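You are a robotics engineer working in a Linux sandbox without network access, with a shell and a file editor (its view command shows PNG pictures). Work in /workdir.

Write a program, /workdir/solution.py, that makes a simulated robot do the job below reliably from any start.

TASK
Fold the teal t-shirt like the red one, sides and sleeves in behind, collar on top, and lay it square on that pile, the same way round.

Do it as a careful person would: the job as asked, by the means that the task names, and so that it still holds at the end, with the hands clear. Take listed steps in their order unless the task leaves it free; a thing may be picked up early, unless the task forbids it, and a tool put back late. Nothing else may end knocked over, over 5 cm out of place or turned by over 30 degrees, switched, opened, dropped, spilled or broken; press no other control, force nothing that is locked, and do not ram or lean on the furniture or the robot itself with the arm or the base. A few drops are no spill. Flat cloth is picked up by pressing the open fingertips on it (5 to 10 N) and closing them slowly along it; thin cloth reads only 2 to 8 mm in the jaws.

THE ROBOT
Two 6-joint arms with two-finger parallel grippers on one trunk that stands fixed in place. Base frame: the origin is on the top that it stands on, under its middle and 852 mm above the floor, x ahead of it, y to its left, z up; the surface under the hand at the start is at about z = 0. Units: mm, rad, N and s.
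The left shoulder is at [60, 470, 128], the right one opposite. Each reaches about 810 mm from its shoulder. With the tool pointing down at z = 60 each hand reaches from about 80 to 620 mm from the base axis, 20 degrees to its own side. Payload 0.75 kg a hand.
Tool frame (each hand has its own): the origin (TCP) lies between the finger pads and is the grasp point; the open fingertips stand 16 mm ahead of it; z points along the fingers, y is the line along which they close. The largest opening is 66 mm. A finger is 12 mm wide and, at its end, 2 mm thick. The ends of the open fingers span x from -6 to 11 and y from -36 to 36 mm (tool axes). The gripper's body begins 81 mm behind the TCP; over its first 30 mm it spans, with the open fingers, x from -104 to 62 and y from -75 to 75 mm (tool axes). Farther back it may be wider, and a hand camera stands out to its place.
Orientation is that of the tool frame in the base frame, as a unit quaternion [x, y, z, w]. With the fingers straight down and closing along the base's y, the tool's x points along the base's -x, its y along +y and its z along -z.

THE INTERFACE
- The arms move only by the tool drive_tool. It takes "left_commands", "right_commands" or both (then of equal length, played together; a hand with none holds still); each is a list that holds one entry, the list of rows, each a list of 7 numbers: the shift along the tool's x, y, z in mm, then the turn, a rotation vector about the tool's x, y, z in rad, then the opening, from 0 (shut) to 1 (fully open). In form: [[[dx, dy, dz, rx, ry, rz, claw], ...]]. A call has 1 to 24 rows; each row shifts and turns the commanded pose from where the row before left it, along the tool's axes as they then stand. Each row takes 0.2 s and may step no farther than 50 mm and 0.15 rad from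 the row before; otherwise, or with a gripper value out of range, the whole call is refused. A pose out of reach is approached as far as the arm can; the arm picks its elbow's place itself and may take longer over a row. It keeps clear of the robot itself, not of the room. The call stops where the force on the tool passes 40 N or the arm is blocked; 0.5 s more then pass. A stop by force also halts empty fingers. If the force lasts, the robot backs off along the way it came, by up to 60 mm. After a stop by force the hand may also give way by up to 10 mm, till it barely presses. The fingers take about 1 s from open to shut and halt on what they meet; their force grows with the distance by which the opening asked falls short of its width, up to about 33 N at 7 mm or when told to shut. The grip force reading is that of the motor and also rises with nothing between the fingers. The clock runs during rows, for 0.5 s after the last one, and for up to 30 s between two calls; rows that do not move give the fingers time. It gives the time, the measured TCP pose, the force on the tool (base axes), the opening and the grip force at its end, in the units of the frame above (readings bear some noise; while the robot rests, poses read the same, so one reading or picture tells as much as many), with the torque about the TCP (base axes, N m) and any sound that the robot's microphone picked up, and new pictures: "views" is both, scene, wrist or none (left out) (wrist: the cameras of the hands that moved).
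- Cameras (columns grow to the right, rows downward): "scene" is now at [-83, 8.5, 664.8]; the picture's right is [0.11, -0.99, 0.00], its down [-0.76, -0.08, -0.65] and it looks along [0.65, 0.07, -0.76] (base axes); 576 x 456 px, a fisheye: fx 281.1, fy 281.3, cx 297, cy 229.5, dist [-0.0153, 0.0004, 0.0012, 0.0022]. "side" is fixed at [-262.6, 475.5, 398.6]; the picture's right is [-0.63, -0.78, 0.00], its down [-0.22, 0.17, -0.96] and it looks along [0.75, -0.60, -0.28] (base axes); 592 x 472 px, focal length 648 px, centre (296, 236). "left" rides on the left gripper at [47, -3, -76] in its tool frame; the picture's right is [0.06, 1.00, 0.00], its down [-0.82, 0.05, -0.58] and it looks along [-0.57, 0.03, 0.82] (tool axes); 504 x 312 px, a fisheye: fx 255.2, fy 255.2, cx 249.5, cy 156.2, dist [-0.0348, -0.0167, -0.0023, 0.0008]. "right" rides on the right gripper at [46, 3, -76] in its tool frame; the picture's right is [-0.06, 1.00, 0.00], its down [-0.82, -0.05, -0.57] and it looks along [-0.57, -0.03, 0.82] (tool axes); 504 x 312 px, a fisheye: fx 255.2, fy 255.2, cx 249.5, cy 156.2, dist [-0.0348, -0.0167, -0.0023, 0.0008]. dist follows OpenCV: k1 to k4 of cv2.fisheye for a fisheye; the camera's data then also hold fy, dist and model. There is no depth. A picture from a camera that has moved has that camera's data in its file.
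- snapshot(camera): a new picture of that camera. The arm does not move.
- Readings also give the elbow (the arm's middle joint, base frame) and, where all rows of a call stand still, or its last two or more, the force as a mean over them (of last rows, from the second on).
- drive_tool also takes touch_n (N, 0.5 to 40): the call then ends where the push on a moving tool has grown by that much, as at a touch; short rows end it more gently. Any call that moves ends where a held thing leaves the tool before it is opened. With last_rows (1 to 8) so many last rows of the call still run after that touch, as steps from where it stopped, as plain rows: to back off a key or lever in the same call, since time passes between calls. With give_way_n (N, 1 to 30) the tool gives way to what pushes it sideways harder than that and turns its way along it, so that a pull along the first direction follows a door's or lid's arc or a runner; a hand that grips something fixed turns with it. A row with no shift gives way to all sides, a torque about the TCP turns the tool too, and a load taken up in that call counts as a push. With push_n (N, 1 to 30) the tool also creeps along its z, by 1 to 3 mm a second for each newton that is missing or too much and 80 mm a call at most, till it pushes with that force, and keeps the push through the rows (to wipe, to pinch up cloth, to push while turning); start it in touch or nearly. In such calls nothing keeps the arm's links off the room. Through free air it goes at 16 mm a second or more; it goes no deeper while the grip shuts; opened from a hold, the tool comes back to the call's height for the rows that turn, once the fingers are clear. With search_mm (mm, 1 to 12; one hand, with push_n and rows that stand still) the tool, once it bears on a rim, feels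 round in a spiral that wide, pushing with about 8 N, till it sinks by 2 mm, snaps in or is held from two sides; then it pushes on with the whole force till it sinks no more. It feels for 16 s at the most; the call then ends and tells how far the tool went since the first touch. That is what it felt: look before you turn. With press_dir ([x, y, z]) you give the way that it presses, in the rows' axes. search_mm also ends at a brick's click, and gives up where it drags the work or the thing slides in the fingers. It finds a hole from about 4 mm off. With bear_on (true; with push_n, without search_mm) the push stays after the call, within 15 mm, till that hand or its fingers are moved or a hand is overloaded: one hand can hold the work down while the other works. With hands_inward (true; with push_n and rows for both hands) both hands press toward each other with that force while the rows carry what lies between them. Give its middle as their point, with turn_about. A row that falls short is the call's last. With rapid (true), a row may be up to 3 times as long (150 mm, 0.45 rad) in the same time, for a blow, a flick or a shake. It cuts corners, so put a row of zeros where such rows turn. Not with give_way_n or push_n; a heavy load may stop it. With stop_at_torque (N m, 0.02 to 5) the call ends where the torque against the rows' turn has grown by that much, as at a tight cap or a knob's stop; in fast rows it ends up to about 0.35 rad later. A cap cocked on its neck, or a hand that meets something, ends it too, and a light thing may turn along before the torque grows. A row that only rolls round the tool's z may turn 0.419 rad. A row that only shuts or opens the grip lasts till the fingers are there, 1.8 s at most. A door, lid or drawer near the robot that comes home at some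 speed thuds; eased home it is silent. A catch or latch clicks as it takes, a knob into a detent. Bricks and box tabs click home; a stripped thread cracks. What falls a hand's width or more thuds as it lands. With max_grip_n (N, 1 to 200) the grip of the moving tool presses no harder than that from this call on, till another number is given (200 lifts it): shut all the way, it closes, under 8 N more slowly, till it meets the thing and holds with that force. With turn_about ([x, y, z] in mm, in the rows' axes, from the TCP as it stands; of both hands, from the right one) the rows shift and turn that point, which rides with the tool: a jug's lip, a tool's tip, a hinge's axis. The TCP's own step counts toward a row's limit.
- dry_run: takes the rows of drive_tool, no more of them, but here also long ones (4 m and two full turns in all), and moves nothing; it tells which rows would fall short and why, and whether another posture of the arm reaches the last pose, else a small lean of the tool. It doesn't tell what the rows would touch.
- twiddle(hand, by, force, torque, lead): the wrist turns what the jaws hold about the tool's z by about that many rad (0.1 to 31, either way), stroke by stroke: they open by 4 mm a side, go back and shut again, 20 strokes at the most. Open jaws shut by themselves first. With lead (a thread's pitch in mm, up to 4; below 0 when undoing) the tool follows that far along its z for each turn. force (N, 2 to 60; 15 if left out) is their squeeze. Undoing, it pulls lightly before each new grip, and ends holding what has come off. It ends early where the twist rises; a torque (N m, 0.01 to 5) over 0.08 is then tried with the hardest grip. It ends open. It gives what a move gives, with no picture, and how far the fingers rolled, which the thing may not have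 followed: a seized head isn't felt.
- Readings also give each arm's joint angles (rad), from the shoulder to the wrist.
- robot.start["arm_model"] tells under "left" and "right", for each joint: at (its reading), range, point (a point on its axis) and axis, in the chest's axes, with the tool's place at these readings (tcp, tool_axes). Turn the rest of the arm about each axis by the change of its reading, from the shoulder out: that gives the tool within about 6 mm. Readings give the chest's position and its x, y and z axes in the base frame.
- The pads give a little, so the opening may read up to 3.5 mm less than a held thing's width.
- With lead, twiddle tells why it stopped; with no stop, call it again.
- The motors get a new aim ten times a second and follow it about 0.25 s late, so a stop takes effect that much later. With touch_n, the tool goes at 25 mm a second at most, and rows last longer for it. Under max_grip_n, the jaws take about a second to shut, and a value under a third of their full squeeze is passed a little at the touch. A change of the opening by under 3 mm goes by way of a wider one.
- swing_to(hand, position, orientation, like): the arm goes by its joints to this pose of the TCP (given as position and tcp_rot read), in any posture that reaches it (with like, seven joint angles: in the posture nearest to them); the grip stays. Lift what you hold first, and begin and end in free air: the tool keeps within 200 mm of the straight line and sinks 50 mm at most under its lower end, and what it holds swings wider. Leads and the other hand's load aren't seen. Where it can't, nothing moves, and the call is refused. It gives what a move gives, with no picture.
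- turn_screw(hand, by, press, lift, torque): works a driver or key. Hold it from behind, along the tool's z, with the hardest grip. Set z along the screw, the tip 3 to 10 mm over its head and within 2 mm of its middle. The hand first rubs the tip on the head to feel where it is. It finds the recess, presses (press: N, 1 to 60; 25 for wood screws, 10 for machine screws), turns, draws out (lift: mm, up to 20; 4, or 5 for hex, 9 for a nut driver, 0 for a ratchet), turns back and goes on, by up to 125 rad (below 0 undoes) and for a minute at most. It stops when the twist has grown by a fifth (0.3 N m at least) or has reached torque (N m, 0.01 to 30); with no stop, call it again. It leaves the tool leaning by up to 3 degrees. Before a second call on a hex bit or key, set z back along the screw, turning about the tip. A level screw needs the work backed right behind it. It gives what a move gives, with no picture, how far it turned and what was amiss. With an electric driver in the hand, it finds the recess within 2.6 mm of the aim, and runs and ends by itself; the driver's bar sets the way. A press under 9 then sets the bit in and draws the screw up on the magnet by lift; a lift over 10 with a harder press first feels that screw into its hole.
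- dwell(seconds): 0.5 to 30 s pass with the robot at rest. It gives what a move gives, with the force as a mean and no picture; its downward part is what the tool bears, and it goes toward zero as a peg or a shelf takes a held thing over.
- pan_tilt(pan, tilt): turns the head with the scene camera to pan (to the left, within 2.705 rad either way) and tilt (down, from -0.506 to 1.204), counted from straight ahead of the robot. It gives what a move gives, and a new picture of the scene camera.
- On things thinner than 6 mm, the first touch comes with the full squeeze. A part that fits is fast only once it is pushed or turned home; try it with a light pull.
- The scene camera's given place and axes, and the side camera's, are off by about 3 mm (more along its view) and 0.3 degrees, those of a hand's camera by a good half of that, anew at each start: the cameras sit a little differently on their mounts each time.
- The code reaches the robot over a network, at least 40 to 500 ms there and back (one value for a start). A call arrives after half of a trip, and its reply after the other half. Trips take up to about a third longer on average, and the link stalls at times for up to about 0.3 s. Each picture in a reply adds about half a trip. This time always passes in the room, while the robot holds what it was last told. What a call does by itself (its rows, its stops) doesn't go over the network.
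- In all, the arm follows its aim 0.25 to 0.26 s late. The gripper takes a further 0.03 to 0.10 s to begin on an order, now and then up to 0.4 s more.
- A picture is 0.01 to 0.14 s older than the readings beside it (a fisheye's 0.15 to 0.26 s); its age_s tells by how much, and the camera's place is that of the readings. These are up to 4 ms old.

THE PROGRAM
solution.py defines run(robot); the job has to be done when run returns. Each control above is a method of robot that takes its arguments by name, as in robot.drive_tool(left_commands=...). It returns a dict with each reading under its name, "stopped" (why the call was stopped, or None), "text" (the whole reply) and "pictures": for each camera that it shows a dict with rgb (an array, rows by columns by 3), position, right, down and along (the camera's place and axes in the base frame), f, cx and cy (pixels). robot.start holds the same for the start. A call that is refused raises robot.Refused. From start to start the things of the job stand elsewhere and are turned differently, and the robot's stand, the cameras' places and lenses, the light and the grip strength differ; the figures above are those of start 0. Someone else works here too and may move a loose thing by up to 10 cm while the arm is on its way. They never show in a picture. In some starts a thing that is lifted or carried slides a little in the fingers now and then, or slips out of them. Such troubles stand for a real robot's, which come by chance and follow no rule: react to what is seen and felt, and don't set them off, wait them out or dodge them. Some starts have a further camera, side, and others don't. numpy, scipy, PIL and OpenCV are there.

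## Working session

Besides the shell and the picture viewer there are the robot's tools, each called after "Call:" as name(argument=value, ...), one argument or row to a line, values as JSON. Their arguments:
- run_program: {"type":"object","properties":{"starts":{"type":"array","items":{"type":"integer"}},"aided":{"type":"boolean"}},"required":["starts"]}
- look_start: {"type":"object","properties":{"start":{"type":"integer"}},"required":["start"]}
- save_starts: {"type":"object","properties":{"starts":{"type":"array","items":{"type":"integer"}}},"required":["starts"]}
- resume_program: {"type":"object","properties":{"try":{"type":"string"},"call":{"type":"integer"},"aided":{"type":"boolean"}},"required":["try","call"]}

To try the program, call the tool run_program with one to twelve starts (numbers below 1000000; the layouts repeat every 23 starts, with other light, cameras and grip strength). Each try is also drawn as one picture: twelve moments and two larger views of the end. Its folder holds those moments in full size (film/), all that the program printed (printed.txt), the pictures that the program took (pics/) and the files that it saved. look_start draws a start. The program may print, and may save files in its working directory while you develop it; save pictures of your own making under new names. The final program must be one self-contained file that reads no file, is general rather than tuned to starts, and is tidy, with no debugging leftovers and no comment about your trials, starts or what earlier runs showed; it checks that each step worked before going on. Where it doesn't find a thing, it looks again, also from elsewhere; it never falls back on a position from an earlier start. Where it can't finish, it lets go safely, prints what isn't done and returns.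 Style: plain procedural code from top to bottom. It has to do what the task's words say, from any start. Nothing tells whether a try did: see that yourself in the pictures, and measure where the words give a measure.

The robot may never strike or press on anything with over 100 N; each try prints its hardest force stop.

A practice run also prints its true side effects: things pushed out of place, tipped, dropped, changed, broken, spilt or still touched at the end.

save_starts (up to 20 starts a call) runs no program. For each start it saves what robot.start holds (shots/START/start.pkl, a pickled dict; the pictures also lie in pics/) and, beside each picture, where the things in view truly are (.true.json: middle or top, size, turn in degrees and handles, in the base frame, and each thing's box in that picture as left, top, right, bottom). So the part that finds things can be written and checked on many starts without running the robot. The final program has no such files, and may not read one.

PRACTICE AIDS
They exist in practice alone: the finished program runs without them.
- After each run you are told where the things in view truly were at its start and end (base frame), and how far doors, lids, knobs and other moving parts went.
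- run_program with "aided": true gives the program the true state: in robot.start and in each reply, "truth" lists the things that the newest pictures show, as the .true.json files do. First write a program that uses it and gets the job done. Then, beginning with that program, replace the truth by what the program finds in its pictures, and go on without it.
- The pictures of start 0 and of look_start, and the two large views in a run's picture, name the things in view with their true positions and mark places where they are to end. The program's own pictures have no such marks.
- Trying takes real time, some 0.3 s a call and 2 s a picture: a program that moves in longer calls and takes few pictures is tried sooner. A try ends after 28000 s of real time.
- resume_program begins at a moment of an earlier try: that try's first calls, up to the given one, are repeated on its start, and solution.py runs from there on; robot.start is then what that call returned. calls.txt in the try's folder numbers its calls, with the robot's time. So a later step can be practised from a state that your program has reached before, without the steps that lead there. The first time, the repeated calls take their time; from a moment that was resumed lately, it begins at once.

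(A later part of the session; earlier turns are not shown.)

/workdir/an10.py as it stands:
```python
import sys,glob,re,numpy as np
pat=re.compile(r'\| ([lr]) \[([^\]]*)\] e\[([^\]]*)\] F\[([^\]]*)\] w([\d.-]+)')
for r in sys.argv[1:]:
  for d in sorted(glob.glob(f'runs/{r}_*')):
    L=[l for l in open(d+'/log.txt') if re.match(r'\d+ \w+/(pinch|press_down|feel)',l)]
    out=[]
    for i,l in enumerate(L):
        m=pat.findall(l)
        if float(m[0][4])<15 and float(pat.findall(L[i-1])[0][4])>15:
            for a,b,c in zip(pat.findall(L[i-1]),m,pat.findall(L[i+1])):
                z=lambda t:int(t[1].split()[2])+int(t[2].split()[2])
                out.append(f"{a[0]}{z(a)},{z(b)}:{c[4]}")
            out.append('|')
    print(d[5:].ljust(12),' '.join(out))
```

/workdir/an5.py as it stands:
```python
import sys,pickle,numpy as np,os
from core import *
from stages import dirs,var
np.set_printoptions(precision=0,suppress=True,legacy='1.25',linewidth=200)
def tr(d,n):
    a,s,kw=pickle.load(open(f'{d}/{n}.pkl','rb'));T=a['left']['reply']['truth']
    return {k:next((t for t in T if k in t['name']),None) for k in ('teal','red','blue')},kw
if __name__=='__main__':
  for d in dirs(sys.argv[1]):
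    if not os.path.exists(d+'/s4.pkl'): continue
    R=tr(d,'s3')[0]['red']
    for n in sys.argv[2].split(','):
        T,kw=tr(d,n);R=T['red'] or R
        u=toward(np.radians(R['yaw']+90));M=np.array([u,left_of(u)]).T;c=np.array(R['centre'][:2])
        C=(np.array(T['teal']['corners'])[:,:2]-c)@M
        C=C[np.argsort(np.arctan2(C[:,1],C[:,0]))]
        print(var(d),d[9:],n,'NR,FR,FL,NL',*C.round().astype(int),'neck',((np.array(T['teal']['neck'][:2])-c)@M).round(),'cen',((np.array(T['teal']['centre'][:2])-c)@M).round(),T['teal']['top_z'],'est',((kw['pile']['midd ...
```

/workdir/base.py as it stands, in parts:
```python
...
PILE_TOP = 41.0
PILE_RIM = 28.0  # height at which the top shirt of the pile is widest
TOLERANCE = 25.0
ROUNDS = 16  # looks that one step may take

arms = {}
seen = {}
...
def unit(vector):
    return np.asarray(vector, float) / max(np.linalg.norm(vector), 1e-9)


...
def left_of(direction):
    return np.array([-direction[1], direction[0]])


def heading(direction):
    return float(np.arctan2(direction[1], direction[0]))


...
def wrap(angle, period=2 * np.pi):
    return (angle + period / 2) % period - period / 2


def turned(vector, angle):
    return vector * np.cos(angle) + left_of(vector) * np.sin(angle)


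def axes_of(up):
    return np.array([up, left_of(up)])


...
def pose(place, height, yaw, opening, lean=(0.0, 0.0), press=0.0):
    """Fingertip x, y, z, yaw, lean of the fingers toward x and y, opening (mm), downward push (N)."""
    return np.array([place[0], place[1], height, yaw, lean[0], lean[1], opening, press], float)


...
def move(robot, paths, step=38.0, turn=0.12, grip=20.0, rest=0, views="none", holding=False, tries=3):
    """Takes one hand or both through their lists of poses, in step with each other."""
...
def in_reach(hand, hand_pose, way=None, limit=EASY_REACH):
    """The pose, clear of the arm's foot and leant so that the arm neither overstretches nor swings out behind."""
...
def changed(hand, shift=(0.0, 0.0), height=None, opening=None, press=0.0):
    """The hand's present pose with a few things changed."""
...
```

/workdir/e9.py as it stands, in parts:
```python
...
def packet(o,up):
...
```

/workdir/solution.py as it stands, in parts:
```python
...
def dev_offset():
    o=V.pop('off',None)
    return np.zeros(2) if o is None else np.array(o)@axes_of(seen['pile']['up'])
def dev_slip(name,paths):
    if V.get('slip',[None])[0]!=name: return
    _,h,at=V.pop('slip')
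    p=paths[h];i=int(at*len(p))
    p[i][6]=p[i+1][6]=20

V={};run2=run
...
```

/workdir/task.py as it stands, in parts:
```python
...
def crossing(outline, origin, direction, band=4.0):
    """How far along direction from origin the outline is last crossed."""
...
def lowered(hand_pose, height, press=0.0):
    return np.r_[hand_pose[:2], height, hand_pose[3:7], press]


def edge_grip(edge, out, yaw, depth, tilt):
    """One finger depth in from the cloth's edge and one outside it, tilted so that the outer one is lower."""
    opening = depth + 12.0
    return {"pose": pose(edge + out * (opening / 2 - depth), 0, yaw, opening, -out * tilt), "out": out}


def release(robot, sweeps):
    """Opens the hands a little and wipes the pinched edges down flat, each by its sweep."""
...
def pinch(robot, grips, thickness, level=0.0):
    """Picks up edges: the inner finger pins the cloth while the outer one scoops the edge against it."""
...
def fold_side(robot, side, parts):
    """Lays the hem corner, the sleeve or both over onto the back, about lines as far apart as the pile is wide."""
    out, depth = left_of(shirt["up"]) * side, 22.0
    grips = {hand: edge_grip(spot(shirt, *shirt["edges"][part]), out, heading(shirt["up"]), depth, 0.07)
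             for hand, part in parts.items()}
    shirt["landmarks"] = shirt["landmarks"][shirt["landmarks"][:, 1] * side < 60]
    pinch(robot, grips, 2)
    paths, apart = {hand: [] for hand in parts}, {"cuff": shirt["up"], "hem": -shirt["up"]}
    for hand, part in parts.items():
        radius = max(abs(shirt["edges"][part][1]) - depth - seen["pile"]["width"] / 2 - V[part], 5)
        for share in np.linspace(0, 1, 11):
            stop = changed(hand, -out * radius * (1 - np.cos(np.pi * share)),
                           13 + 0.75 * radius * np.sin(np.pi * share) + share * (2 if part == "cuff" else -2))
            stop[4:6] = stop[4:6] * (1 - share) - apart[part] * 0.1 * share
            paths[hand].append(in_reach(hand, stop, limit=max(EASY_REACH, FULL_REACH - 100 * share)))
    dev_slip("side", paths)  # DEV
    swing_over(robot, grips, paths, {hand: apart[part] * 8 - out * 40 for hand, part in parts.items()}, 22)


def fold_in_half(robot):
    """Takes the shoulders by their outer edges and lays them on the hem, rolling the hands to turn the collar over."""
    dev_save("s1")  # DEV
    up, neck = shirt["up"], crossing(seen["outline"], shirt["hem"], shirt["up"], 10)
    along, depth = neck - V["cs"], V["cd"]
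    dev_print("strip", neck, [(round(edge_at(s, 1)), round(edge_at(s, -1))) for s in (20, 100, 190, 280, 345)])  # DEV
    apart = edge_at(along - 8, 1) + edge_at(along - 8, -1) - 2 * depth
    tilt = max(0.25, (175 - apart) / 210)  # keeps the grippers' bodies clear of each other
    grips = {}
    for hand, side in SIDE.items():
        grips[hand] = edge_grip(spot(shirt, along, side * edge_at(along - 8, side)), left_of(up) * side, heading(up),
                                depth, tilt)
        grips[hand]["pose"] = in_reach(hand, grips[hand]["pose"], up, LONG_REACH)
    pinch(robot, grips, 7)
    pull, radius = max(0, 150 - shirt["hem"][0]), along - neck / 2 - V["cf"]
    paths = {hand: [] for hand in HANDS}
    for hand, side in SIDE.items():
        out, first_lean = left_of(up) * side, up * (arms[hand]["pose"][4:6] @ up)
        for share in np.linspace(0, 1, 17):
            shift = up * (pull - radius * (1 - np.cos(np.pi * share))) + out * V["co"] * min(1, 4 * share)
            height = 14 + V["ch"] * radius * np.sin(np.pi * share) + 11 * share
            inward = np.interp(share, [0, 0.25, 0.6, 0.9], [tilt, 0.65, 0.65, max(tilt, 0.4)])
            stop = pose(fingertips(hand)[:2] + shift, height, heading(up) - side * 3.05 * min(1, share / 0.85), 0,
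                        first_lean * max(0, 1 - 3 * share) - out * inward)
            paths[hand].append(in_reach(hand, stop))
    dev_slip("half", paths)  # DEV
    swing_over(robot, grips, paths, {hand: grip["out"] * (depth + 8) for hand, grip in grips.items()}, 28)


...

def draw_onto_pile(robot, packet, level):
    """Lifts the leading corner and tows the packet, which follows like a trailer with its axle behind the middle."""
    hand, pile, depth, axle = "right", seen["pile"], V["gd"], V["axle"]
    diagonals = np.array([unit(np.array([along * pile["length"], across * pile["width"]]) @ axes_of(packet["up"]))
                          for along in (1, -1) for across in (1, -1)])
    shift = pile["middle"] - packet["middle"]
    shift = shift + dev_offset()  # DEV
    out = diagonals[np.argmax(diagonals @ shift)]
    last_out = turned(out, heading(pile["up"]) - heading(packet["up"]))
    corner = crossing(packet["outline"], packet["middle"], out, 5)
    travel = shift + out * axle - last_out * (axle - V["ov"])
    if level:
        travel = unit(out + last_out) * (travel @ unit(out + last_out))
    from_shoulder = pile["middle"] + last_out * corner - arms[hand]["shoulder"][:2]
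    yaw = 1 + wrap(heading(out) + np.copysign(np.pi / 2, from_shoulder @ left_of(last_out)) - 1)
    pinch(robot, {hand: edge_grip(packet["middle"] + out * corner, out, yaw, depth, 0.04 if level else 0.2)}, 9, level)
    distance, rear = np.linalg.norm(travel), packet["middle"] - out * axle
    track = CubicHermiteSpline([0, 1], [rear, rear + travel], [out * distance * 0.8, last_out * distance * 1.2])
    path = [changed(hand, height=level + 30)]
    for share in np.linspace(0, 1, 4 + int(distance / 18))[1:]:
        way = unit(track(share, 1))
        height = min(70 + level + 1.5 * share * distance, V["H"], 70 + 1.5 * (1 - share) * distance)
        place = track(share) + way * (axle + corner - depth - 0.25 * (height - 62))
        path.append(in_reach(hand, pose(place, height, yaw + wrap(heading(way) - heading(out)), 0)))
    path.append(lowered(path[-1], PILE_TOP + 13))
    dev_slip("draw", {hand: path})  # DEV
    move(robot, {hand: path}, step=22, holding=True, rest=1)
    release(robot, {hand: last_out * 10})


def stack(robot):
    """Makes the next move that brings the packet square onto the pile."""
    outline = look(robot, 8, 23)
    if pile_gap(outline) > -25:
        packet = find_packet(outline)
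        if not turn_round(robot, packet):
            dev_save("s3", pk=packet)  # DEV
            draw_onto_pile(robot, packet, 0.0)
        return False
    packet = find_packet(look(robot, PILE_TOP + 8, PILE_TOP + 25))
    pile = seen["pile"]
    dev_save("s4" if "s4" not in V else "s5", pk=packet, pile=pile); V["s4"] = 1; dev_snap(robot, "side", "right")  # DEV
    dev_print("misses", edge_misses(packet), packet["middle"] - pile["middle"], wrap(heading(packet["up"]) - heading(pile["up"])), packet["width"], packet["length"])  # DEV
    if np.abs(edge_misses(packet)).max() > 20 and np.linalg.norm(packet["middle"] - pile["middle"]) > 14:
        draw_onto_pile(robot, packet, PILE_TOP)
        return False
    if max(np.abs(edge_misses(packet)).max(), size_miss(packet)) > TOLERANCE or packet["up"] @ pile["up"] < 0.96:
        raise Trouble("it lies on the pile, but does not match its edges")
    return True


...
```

Call:
run_program(
  starts=[12,105,112,113,95,102,111,97,98,103,108,93],
  aided=true,
)

```text
start 12: the program ran to its end; ended at 267 s after 96 calls; force stops 0; side effects: none; picture: runs/015_start12/film.png
truly, at the start (base frame, mm): teal t-shirt middle [260.0, 110.0, 2.0], its own corners (two of the hem, then the upper outer ends) [[76.0, -67.0, 2.0], [37.0, 232.0, 3.0], [330.0, 351.0, 3.0], [390.0, -105.0, 3.0]], the middle of its top edge [438.0, 133.0, 2.0], 100% lying open; folded red t-shirt middle [159.0, -245.0, 30.0], turned -100.0 degrees; folded blue t-shirt middle [162.0, -253.0, 10.0], turned -102.0 degrees
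truly, at the end (base frame, mm): teal t-shirt middle [159.0, -243.0, 54.0], its own corners (two of the hem, then the upper outer ends) [[248.0, -217.0, 50.0], [238.0, -278.0, 50.0], [133.0, -258.0, 46.0], [181.0, -259.0, 47.0]], the middle of its top edge [256.0, -247.0, 46.0], 28% lying open; folded red t-shirt middle [159.0, -245.0, 30.0], turned -100.0 degrees; folded blue t-shirt middle [162.0, -253.0, 10.0], turned -102.0 degrees
10
Done: the teal shirt lies folded on the pile.

start 105: the program ran to its end; ended at 216 s after 85 calls; force stops 0; side effects: none; picture: runs/015_start105/film.png
truly, at the start (base frame, mm): teal t-shirt middle [414.0, 93.0, 2.0], its own corners (two of the hem, then the upper outer ends) [[195.0, -37.0, 2.0], [225.0, 263.0, 3.0], [537.0, 312.0, 3.0], [492.0, -147.0, 3.0]], the middle of its top edge [593.0, 75.0, 2.0], 100% lying open; folded red t-shirt middle [169.0, -253.0, 30.0], turned -86.0 degrees; folded blue t-shirt middle [176.0, -259.0, 10.0], turned -89.0 degrees
truly, at the end (base frame, mm): teal t-shirt middle [168.0, -257.0, 53.0], its own corners (two of the hem, then the upper outer ends) [[253.0, -214.0, 50.0], [261.0, -277.0, 51.0], [155.0, -243.0, 46.0], [163.0, -266.0, 56.0]], the middle of its top edge [261.0, -252.0, 49.0], 29% lying open; folded red t-shirt middle [169.0, -253.0, 30.0], turned -86.0 degrees; folded blue t-shirt middle [176.0, -259.0, 10.0], turned -89.0 degrees
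6
Done: the teal shirt lies folded on the pile.

start 112: the program ran to its end; ended at 257 s after 87 calls; force stops 0; side effects: none; picture: runs/015_start112/film.png
truly, at the start (base frame, mm): teal t-shirt middle [282.0, 57.0, 2.0], its own corners (two of the hem, then the upper outer ends) [[95.0, -117.0, 2.0], [61.0, 183.0, 3.0], [356.0, 297.0, 3.0], [409.0, -161.0, 3.0]], the middle of its top edge [461.0, 77.0, 2.0], 100% lying open; folded red t-shirt middle [272.0, -400.0, 30.0], turned -101.0 degrees; folded blue t-shirt middle [275.0, -408.0, 10.0], turned -103.0 degrees
truly, at the end (base frame, mm): teal t-shirt middle [262.0, -393.0, 53.0], its own corners (two of the hem, then the upper outer ends) [[352.0, -364.0, 50.0], [350.0, -428.0, 51.0], [261.0, -391.0, 45.0], [261.0, -387.0, 53.0]], the middle of its top edge [353.0, -406.0, 49.0], 29% lying open; folded red t-shirt middle [272.0, -400.0, 30.0], turned -101.0 degrees; folded blue t-shirt middle [275.0, -408.0, 10.0], turned -103.0 degrees
2
Done: the teal shirt lies folded on the pile.

start 113: the program ran to its end; ended at 245 s after 90 calls; force stops 0; side effects: none; picture: runs/015_start113/film.png
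truly, at the start (base frame, mm): teal t-shirt middle [281.0, 56.0, 2.0], its own corners (two of the hem, then the upper outer ends) [[76.0, -94.0, 2.0], [76.0, 207.0, 3.0], [382.0, 286.0, 3.0], [382.0, -174.0, 3.0]], the middle of its top edge [461.0, 56.0, 2.0], 100% lying open; folded red t-shirt middle [118.0, -238.0, 30.0], turned -99.0 degrees; folded blue t-shirt middle [122.0, -245.0, 10.0], turned -102.0 degrees
truly, at the end (base frame, mm): teal t-shirt middle [116.0, -232.0, 53.0], its own corners (two of the hem, then the upper outer ends) [[208.0, -209.0, 50.0], [198.0, -272.0, 51.0], [114.0, -212.0, 46.0], [138.0, -259.0, 52.0]], the middle of its top edge [210.0, -246.0, 51.0], 29% lying open; folded red t-shirt middle [118.0, -238.0, 30.0], turned -99.0 degrees; folded blue t-shirt middle [122.0, -245.0, 10.0], turned -102.0 degrees
8
Done: the teal shirt lies folded on the pile.

start 95: the program ran to its end; ended at 235 s after 83 calls; force stops 0; side effects: none; picture: runs/015_start95/film.png
truly, at the start (base frame, mm): teal t-shirt middle [319.0, 105.0, 2.0], its own corners (two of the hem, then the upper outer ends) [[100.0, -25.0, 2.0], [130.0, 275.0, 3.0], [442.0, 324.0, 3.0], [397.0, -135.0, 3.0]], the middle of its top edge [498.0, 87.0, 2.0], 100% lying open; folded red t-shirt middle [286.0, -288.0, 30.0], turned -113.0 degrees; folded blue t-shirt middle [285.0, -297.0, 10.0], turned -116.0 degrees
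truly, at the end (base frame, mm): teal t-shirt middle [283.0, -287.0, 53.0], its own corners (two of the hem, then the upper outer ends) [[378.0, -291.0, 51.0], [354.0, -352.0, 51.0], [250.0, -299.0, 50.0], [310.0, -296.0, 45.0]], the middle of its top edge [371.0, -323.0, 48.0], 28% lying open; folded red t-shirt middle [286.0, -288.0, 30.0], turned -113.0 degrees; folded blue t-shirt middle [285.0, -297.0, 10.0], turned -116.0 degrees
9
Done: the teal shirt lies folded on the pile.

start 102: the program ran to its end; ended at 243 s after 100 calls; force stops 0; side effects: none; picture: runs/015_start102/film.png
truly, at the start (base frame, mm): teal t-shirt middle [316.0, 115.0, 2.0], its own corners (two of the hem, then the upper outer ends) [[75.0, 36.0, 2.0], [169.0, 322.0, 3.0], [485.0, 301.0, 3.0], [340.0, -136.0, 3.0]], the middle of its top edge [487.0, 58.0, 2.0], 100% lying open; folded red t-shirt middle [151.0, -238.0, 30.0], turned -111.0 degrees; folded blue t-shirt middle [150.0, -247.0, 10.0], turned -114.0 degrees
truly, at the end (base frame, mm): teal t-shirt middle [148.0, -232.0, 54.0], its own corners (two of the hem, then the upper outer ends) [[237.0, -226.0, 50.0], [216.0, -291.0, 50.0], [136.0, -223.0, 45.0], [176.0, -256.0, 49.0]], the middle of its top edge [243.0, -264.0, 42.0], 28% lying open; folded red t-shirt middle [151.0, -238.0, 30.0], turned -111.0 degrees; folded blue t-shirt middle [150.0, -247.0, 10.0], turned -114.0 degrees
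0
Done: the teal shirt lies folded on the pile.

start 111: the program ran to its end; ended at 204 s after 71 calls; force stops 0; side effects: none; picture: runs/015_start111/film.png
truly, at the start (base frame, mm): teal t-shirt middle [346.0, 108.0, 2.0], its own corners (two of the hem, then the upper outer ends) [[125.0, -19.0, 2.0], [159.0, 281.0, 3.0], [472.0, 326.0, 3.0], [421.0, -132.0, 3.0]], the middle of its top edge [525.0, 89.0, 2.0], 100% lying open; folded red t-shirt middle [204.0, -285.0, 30.0], turned -112.0 degrees; folded blue t-shirt middle [203.0, -294.0, 10.0], turned -115.0 degrees
truly, at the end (base frame, mm): teal t-shirt middle [195.0, -285.0, 53.0], its own corners (two of the hem, then the upper outer ends) [[295.0, -272.0, 50.0], [278.0, -336.0, 53.0], [181.0, -272.0, 45.0], [182.0, -291.0, 52.0]], the middle of its top edge [283.0, -319.0, 49.0], 29% lying open; folded red t-shirt middle [204.0, -285.0, 30.0], turned -112.0 degrees; folded blue t-shirt middle [203.0, -294.0, 10.0], turned -115.0 degrees
11
Done: the teal shirt lies folded on the pile.

start 97: the program ran to its end; ended at 185 s after 73 calls; force stops 0; side effects: none; picture: runs/015_start97/film.png
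truly, at the start (base frame, mm): teal t-shirt middle [330.0, 115.0, 2.0], its own corners (two of the hem, then the upper outer ends) [[104.0, -2.0, 2.0], [151.0, 296.0, 3.0], [465.0, 327.0, 3.0], [394.0, -128.0, 3.0]], the middle of its top edge [508.0, 87.0, 2.0], 100% lying open; folded red t-shirt middle [275.0, -298.0, 30.0], turned -56.0 degrees; folded blue t-shirt middle [282.0, -303.0, 10.0], turned -59.0 degrees
truly, at the end (base frame, mm): teal t-shirt middle [263.0, -305.0, 53.0], its own corners (two of the hem, then the upper outer ends) [[317.0, -223.0, 48.0], [360.0, -284.0, 51.0], [251.0, -306.0, 45.0], [291.0, -313.0, 50.0]], the middle of its top edge [337.0, -242.0, 48.0], 29% lying open; folded red t-shirt middle [275.0, -298.0, 30.0], turned -56.0 degrees; folded blue t-shirt middle [282.0, -303.0, 10.0], turned -59.0 degrees
4
Done: the teal shirt lies folded on the pile.

start 98: the program ran to its end; ended at 183 s after 72 calls; force stops 0; side effects: none; picture: runs/015_start98/film.png
truly, at the start (base frame, mm): teal t-shirt middle [331.0, 89.0, 2.0], its own corners (two of the hem, then the upper outer ends) [[132.0, -70.0, 2.0], [120.0, 231.0, 3.0], [423.0, 323.0, 3.0], [441.0, -137.0, 3.0]], the middle of its top edge [511.0, 96.0, 2.0], 100% lying open; folded red t-shirt middle [260.0, -328.0, 30.0], turned -54.0 degrees; folded blue t-shirt middle [267.0, -334.0, 10.0], turned -57.0 degrees
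truly, at the end (base frame, mm): teal t-shirt middle [245.0, -330.0, 54.0], its own corners (two of the hem, then the upper outer ends) [[292.0, -239.0, 51.0], [328.0, -298.0, 56.0], [238.0, -380.0, 59.0], [204.0, -330.0, 46.0]], the middle of its top edge [321.0, -277.0, 47.0], 29% lying open; folded red t-shirt middle [260.0, -328.0, 30.0], turned -54.0 degrees; folded blue t-shirt middle [267.0, -334.0, 10.0], turned -57.0 degrees
5
Done: the teal shirt lies folded on the pile.

start 103: the program ran to its end; ended at 216 s after 81 calls; force stops 0; side effects: none; picture: runs/015_start103/film.png
truly, at the start (base frame, mm): teal t-shirt middle [347.0, 91.0, 2.0], its own corners (two of the hem, then the upper outer ends) [[180.0, -101.0, 2.0], [114.0, 193.0, 3.0], [395.0, 338.0, 3.0], [496.0, -111.0, 3.0]], the middle of its top edge [522.0, 131.0, 2.0], 100% lying open; folded red t-shirt middle [186.0, -215.0, 30.0], turned -91.0 degrees; folded blue t-shirt middle [192.0, -222.0, 10.0], turned -93.0 degrees
truly, at the end (base frame, mm): teal t-shirt middle [182.0, -224.0, 54.0], its own corners (two of the hem, then the upper outer ends) [[277.0, -203.0, 51.0], [270.0, -265.0, 50.0], [162.0, -251.0, 61.0], [177.0, -212.0, 46.0]], the middle of its top edge [273.0, -227.0, 48.0], 29% lying open; folded red t-shirt middle [186.0, -215.0, 30.0], turned -91.0 degrees; folded blue t-shirt middle [192.0, -222.0, 10.0], turned -93.0 degrees
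7
Done: the teal shirt lies folded on the pile.

start 108: the program ran to its end; ended at 217 s after 79 calls; force stops 0; side effects: none; picture: runs/015_start108/film.png
truly, at the start (base frame, mm): teal t-shirt middle [405.0, -3.0, 2.0], its own corners (two of the hem, then the upper outer ends) [[199.0, -152.0, 2.0], [201.0, 149.0, 3.0], [508.0, 227.0, 3.0], [504.0, -234.0, 3.0]], the middle of its top edge [585.0, -4.0, 2.0], 100% lying open; folded red t-shirt middle [372.0, -355.0, 30.0], turned -54.0 degrees; folded blue t-shirt middle [378.0, -361.0, 10.0], turned -57.0 degrees
truly, at the end (base frame, mm): teal t-shirt middle [370.0, -359.0, 52.0], its own corners (two of the hem, then the upper outer ends) [[407.0, -261.0, 49.0], [474.0, -335.0, 51.0], [356.0, -373.0, 46.0], [363.0, -355.0, 46.0]], the middle of its top edge [447.0, -304.0, 48.0], 31% lying open; folded red t-shirt middle [372.0, -355.0, 30.0], turned -54.0 degrees; folded blue t-shirt middle [378.0, -361.0, 10.0], turned -57.0 degrees
3
Done: the teal shirt lies folded on the pile.

start 93: the program ran to its end; ended at 200 s after 68 calls; force stops 0; side effects: none; picture: runs/015_start93/film.png
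truly, at the start (base frame, mm): teal t-shirt middle [338.0, 113.0, 2.0], its own corners (two of the hem, then the upper outer ends) [[99.0, 26.0, 2.0], [185.0, 315.0, 3.0], [501.0, 305.0, 3.0], [370.0, -137.0, 3.0]], the middle of its top edge [511.0, 62.0, 2.0], 100% lying open; folded red t-shirt middle [156.0, -251.0, 30.0], turned -86.0 degrees; folded blue t-shirt middle [163.0, -256.0, 10.0], turned -88.0 degrees
truly, at the end (base frame, mm): teal t-shirt middle [153.0, -263.0, 53.0], its own corners (two of the hem, then the upper outer ends) [[242.0, -220.0, 50.0], [249.0, -288.0, 52.0], [131.0, -278.0, 45.0], [155.0, -272.0, 59.0]], the middle of its top edge [246.0, -263.0, 48.0], 28% lying open; folded red t-shirt middle [156.0, -251.0, 30.0], turned -86.0 degrees; folded blue t-shirt middle [163.0, -256.0, 10.0], turned -88.0 degrees
1
Done: the teal shirt lies folded on the pile.
```

```bash
cd /workdir; cp task.py task_015.py; cp base.py base_015.py; python3 stages.py 015 s2,s3,s4; python3 an9.py 015; python3 an5.py 015 s4; python3 an10.py 015;  grep -H -E "stopped|short by|leant|Trouble|Error" runs/015_start*/log.txt | cut -c1-200; grep -H -E "misses" runs/015*/log.txt | cut -c10-130 | sed 's/\(\.[0-9][0-9]\)[0-9]*/\1/g'; grep -c "^turn" runs/015*/log.txt | tr '\n' ' '
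```

```text
015 0 start102 pile -21 bend 11 h0 12 | s3 err 2 4 46 | end 3 6 48 cen [-5.  5.] | size s3 [180. 169.] 166 s4 [178. 175.] pile [182. 171.]
015 1 start93  pile 4 bend 1 h0 0 | s3 err 1 1 44 | end -1 0 42 cen [ -4. -12.] | size s3 [185. 183.] 177 s4 [184. 181.] pile [186. 176.]
015 2 start112 pile -11 bend 38 h0 65 | s3 err -5 -2 44 | end 4 6 52 cen [-11.   5.] | size s3 [183. 187.] 182 s4 [171. 187.] pile [182. 175.]
015 3 start108 pile 36 bend 2 h0 -2 | s3 err 1 2 46 | end 4 4 50 cen [-4. -2.] | size s3 [188. 194.] 192 s4 [186. 207.] pile [185. 186.]
015 4 start97  pile 34 bend 1 h0 0 | s3 err -1 0 44 | end 5 7 52 cen [-14.   1.] | size s3 [191. 184.] 179 s4 [190. 183.] pile [184. 180.]
015 5 start98  pile 36 bend 2 h0 2 | s3 err 1 0 44 | end 5 4 48 cen [-13.   7.] | size s3 [180. 181.] 179 s4 [182. 188.] pile [186. 180.]
015 6 start105 pile 4 bend 0 h0 0 | s3 err 2 1 45 | end 1 2 45 cen [-1. -4.] | size s3 [187. 184.] 178 s4 [183. 178.] pile [185. 174.]
015 7 start103 pile -1 bend 0 h0 2 | s3 err 0 0 44 | end -3 -3 40 cen [-4. -9.] | size s3 [183. 181.] 176 s4 [181. 187.] pile [184. 174.]
015 8 start113 pile -9 bend 2 h0 -1 | s3 err 1 1 44 | end 0 0 44 cen [-3.  6.] | size s3 [182. 180.] 174 s4 [183. 182.] pile [183. 173.]
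015 9 start95  pile -23 bend 35 h0 54 | s3 err -2 -1 42 | end 0 1 44 cen [-3. -0.] | size s3 [182. 173.] 170 s4 [176. 185.] pile [186. 173.]
015 10 start12  pile -10 bend 4 h0 2 | s3 err -1 1 45 | end 3 5 48 cen [-0.  2.] | size s3 [177. 180.] 173 s4 [175. 182.] pile [182. 172.]
015 11 start111 pile -22 bend 23 h0 33 | s3 err 0 1 45 | end 4 4 50 cen [-8. -3.] | size s3 [182. 182.] 178 s4 [178. 188.] pile [187. 175.]
0 start102 s4 NR,FR,FL,NL [-77 -77] [ 93 -74] [77 97] [-95  79] neck [95.  9.] cen [-5.  5.] 76.0 est [ 1. -1.] 0
1 start93 s4 NR,FR,FL,NL [-84 -83] [ 90 -95] [92 77] [-86  70] neck [ 89. -18.] cen [ -4. -12.] 77.0 est [6. 4.] 2
2 start112 s4 NR,FR,FL,NL [-75 -81] [ 78 -84] [ 69 106] [-103   81] neck [81. 10.] cen [-11.   5.] 78.0 est [1. 3.] 3
3 start108 s4 NR,FR,FL,NL [-78 -93] [ 98 -83] [82 97] [-90  83] neck [91. -3.] cen [-4. -2.] 74.0 est [  1. -10.] 3
4 start97 s4 NR,FR,FL,NL [-73 -90] [ 82 -80] [72 96] [-104   77] neck [83. 12.] cen [-14.   1.] 75.0 est [-3.  5.] 3
5 start98 s4 NR,FR,FL,NL [-83 -78] [ 89 -66] [ 78 101] [-97  85] neck [79.  5.] cen [-13.   7.] 75.0 est [5. 0.] 1
6 start105 s4 NR,FR,FL,NL [-82 -81] [ 95 -85] [88 87] [-84  76] neck [92. -5.] cen [-1. -4.] 75.0 est [4. 3.] 2
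7 start103 s4 NR,FR,FL,NL [-88 -84] [  86 -103] [97 71] [-79  71] neck [ 87. -10.] cen [-4. -9.] 77.0 est [ 2. -5.] 2
8 start113 s4 NR,FR,FL,NL [-86 -69] [ 82 -85] [86 99] [-92  83] neck [92.  6.] cen [-3.  6.] 72.0 est [-1.  3.] 1
9 start95 s4 NR,FR,FL,NL [-84 -77] [ 91 -86] [86 90] [-85  78] neck [92.  1.] cen [-3. -0.] 77.0 est [0. 2.] 1
10 start12 s4 NR,FR,FL,NL [-76 -78] [ 95 -77] [81 98] [-89  79] neck [96. 15.] cen [-0.  2.] 73.0 est [-3.  2.] 2
11 start111 s4 NR,FR,FL,NL [-81 -82] [ 83 -85] [ 74 100] [-98  72] neck [86. -2.] cen [-8. -3.] 75.0 est [ 9. -0.] 1
015_start102 l-8,-2:2.9 | l-5,-5:2.9 | l2,-3:3.6 | r2,2:6.8 |
015_start103 r-1,0:2.9 | r0,2:2.6 | r4,4:4.3 | r4,4:5.3 |
015_start105 r3,4:2.2 l3,2:2.2 | l1,1:2.9 | l7,4:4.0 r8,5:4.1 | r6,7:6.1 |
015_start108 r3,4:2.4 l3,4:3.2 | l2,2:2.4 r7,7:2.7 | l7,4:4.9 r8,5:4.1 | r7,9:6.5 |
015_start111 r4,5:2.2 l2,2:2.2 | r2,3:2.2 | l8,3:5.5 r10,6:4.2 | r7,8:6.5 |
015_start112 r0,0:2.2 l0,1:2.5 | l-2,-2:2.9 r-1,-1:2.2 | l1,-1:3.2 | r4,6:4.7 |
015_start113 r1,1:2.2 l0,0:2.5 | l-1,0:2.5 r1,1:2.2 | l3,-1:3.4 r6,3:4.0 | r5,6:4.3 |
015_start12  r-2,-1:2.3 l0,0:2.7 | l-5,-5:2.0 r-3,-3:2.3 | l-1,-5:3.9 | r2,2:7.0 |
015_start93  r2,3:2.8 l7,7:2.8 | l6,6:2.8 r5,5:3.7 | l10,6:3.7 r8,4:3.7 | r6,7:6.2 |
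015_start95  r1,2:2.2 l0,1:2.2 | l0,0:2.9 | l4,0:4.2 r6,3:3.5 | r5,6:6.1 |
015_start97  r2,2:2.8 | r0,4:2.8 | l9,6:3.5 r8,5:3.2 | r4,6:6.5 |
015_start98  l0,4:2.3 | l2,2:2.6 r4,5:2.0 | l3,1:3.5 | r6,7:6.4 |
start102/log.txt:misses [-1.06 10.76  2.1  -5.98] [2.6  6.01] 0.06 169.69 175.13
start103/log.txt:misses [ 1.02 -4.9   0.92 17.08] [ 2.77 -8.61] -0.07 177.62 179.34
start105/log.txt:misses [ 2.75 -0.37 -3.69  4.12] [ 4.32 -2.85] -0.01 173.57 181.47
start108/log.txt:misses [ 2.06 13.42 -0.75  7.36] [-0.54  4.05] 0.00 203.62 184.48
start111/log.txt:misses [-2.09 11.84  3.65  8.97] [-2.68 -0.59] 0.09 183.10 177.59
start112/log.txt:misses [-7.37 18.11 10.67 -5.1 ] [-4.76  9.55] 0.12 181.70 167.69
start113/log.txt:misses [ 3.37 12.76 -0.82 -1.79] [3.92 5.32] 0.03 177.93 182.49
start12/log.txt:misses [ 2.74  9.82 -5.31  0.59] [5.16 2.24] 0.04 176.76 173.93
start93/log.txt:misses [  4.39 -12.47  -3.38  16.33] [  4.8  -13.25] -0.03 175.40 182.98
start95/log.txt:misses [-2.66  5.39 -6.69  6.68] [ 1.03 -1.97] 0.00 177.14 175.28
start97/log.txt:misses [-3.93  5.45 10.67 -0.78] [-4.26 -1.61] 0.03 178.13 188.92
start98/log.txt:misses [-7.32 15.05  4.91 -6.01] [-10.05   5.51] 0.03 186.48 181.08
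runs/015_start102/log.txt:3 runs/015_start103/log.txt:3 runs/015_start105/log.txt:3 runs/015_start108/log.txt:3 runs/015_start111/log.txt:3 runs/015_start112/log.txt:3 runs/015_start113/log.txt:3 runs/015_start12/log.txt:3 runs/015_start93/log.txt:3 runs/015_start95/log.txt:3 runs/015_start97/log.txt:3 runs/015_start98/log.txt:3 
```

View /workdir/m1.png

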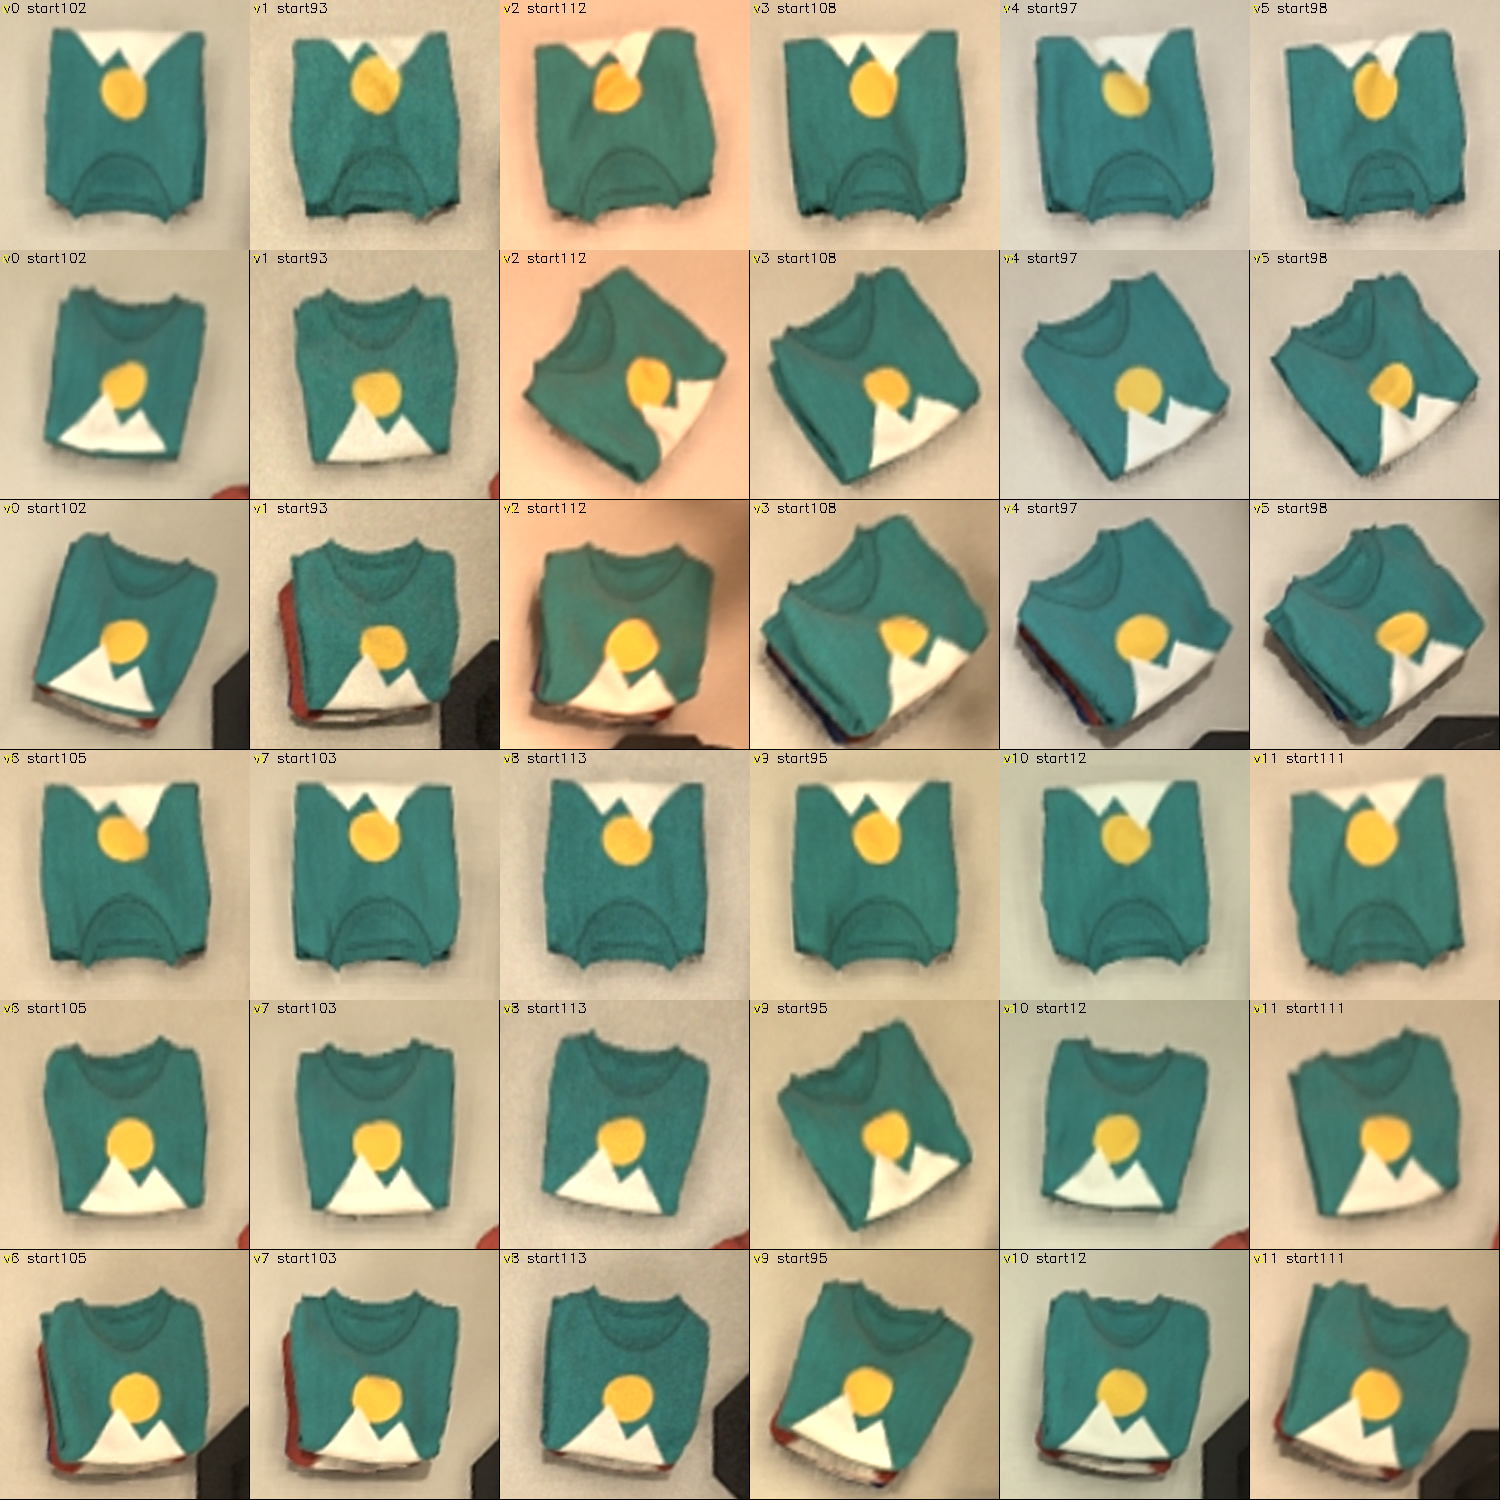

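```bash
cd /workdir && python3 - <<'E'
s=open('task.py').read()
s=s.replace('- V[part], 5)','- FOLD_ALLOWANCE, 5)').replace('neck - V["cs"], V["cd"]','neck - 28, 25.0').replace('- neck / 2 - V["cf"]','- neck / 2 + 1').replace('V["co"]','3').replace('V["ch"]','0.5')
i=s.index('def draw_onto_pile');j=s.index('def stack')
s=s[:i]+'''def draw_onto_pile(robot, packet, level):
    """Lifts the leading corner and tows the packet, which follows like a trailer with its axle behind the middle."""
    hand, pile, depth = "right", seen["pile"], 32.0
    diagonals = np.array([unit(np.array([along * pile["length"], across * pile["width"]]) @ axes_of(packet["up"]))
                          for along in (1, -1) for across in (1, -1)])
    shift = pile["middle"] - packet["middle"]
    shift = shift + dev_offset()  # DEV
    out = diagonals[np.argmax(diagonals @ shift)]
    last_out = turned(out, heading(pile["up"]) - heading(packet["up"]))
    corner = crossing(packet["outline"], packet["middle"], out, 5)
    from_shoulder = pile["middle"] + last_out * corner - arms[hand]["shoulder"][:2]
    yaw = 1 + wrap(heading(out) + np.copysign(np.pi / 2, from_shoulder @ left_of(last_out)) - 1)
    pinch(robot, {hand: edge_grip(packet["middle"] + out * corner, out, yaw, depth, 0.04 if level else 0.2)}, 9, level)

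    axle, drawbar, last_way = packet["middle"] - out * TOW_AXLE, TOW_AXLE + corner - depth, turned(last_out, -TOW_SKEW)
    travel = packet["middle"] + shift + last_out * (corner - depth + TOW_STRETCH) - last_way * drawbar - axle
    if level:
        travel = unit(out + last_way) * (travel @ unit(out + last_way))
    distance = np.linalg.norm(travel)
    track = CubicHermiteSpline([0, 1], [axle, axle + travel], [out * distance * 0.8, last_way * distance * 1.2])
    path = [changed(hand, height=level + 30)]
    for share in np.linspace(0, 1, 4 + int(distance / 18))[1:]:
        way = unit(track(share, 1))
        height = min(70 + level + 1.5 * share * distance, TOW_HEIGHT, 70 + 1.5 * (1 - share) * distance)
        place = track(share) + way * (drawbar - 0.25 * (height - 62))
        path.append(in_reach(hand, pose(place, height, yaw + wrap(heading(way) - heading(out)), 0)))
    path.append(lowered(path[-1], PILE_TOP + 13))
    dev_slip("draw", {hand: path})  # DEV
    move(robot, {hand: path}, step=22, holding=True, rest=1)
    release(robot, {hand: last_out * 10})


'''+s[j:]
open('task.py','w').write(s)
b=open('base.py').read()
b=b.replace('TOLERANCE = 25.0\n','''FOLD_ALLOWANCE = 6.0  # cloth taken up by the bend of a fold
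TOW_HEIGHT = 150.0  # high enough that the packet does not push the pile along
TOW_AXLE = 27.0  # a towed packet pivots about a point this far behind its middle
TOW_SKEW = 0.035  # rad by which it trails off its diagonal
TOW_STRETCH = 10.0
TOLERANCE = 25.0
''')
open('base.py','w').write(b)
E
cat > final.sh <<'E'
#!/bin/bash
cd /workdir; cat base.py task.py | grep -v '# DEV$' > solution.py
grep -n 'V\[\|dev_' solution.py; python3 -m pyflakes solution.py 2>/dev/null; awk 'length>120{print "long",FNR}' solution.py; wc solution.py
for n in "$@"; do python3 fake2.py $n 2>&1 | tail -4 | tr '\n' ' '; done
E
chmod +x final.sh; ./final.sh 3 13
```

```text
long 659
  897  5166 42513 solution.py
Done: the teal shirt lies folded on the pile. time 215 Done: the teal shirt lies folded on the pile. time 233 
```

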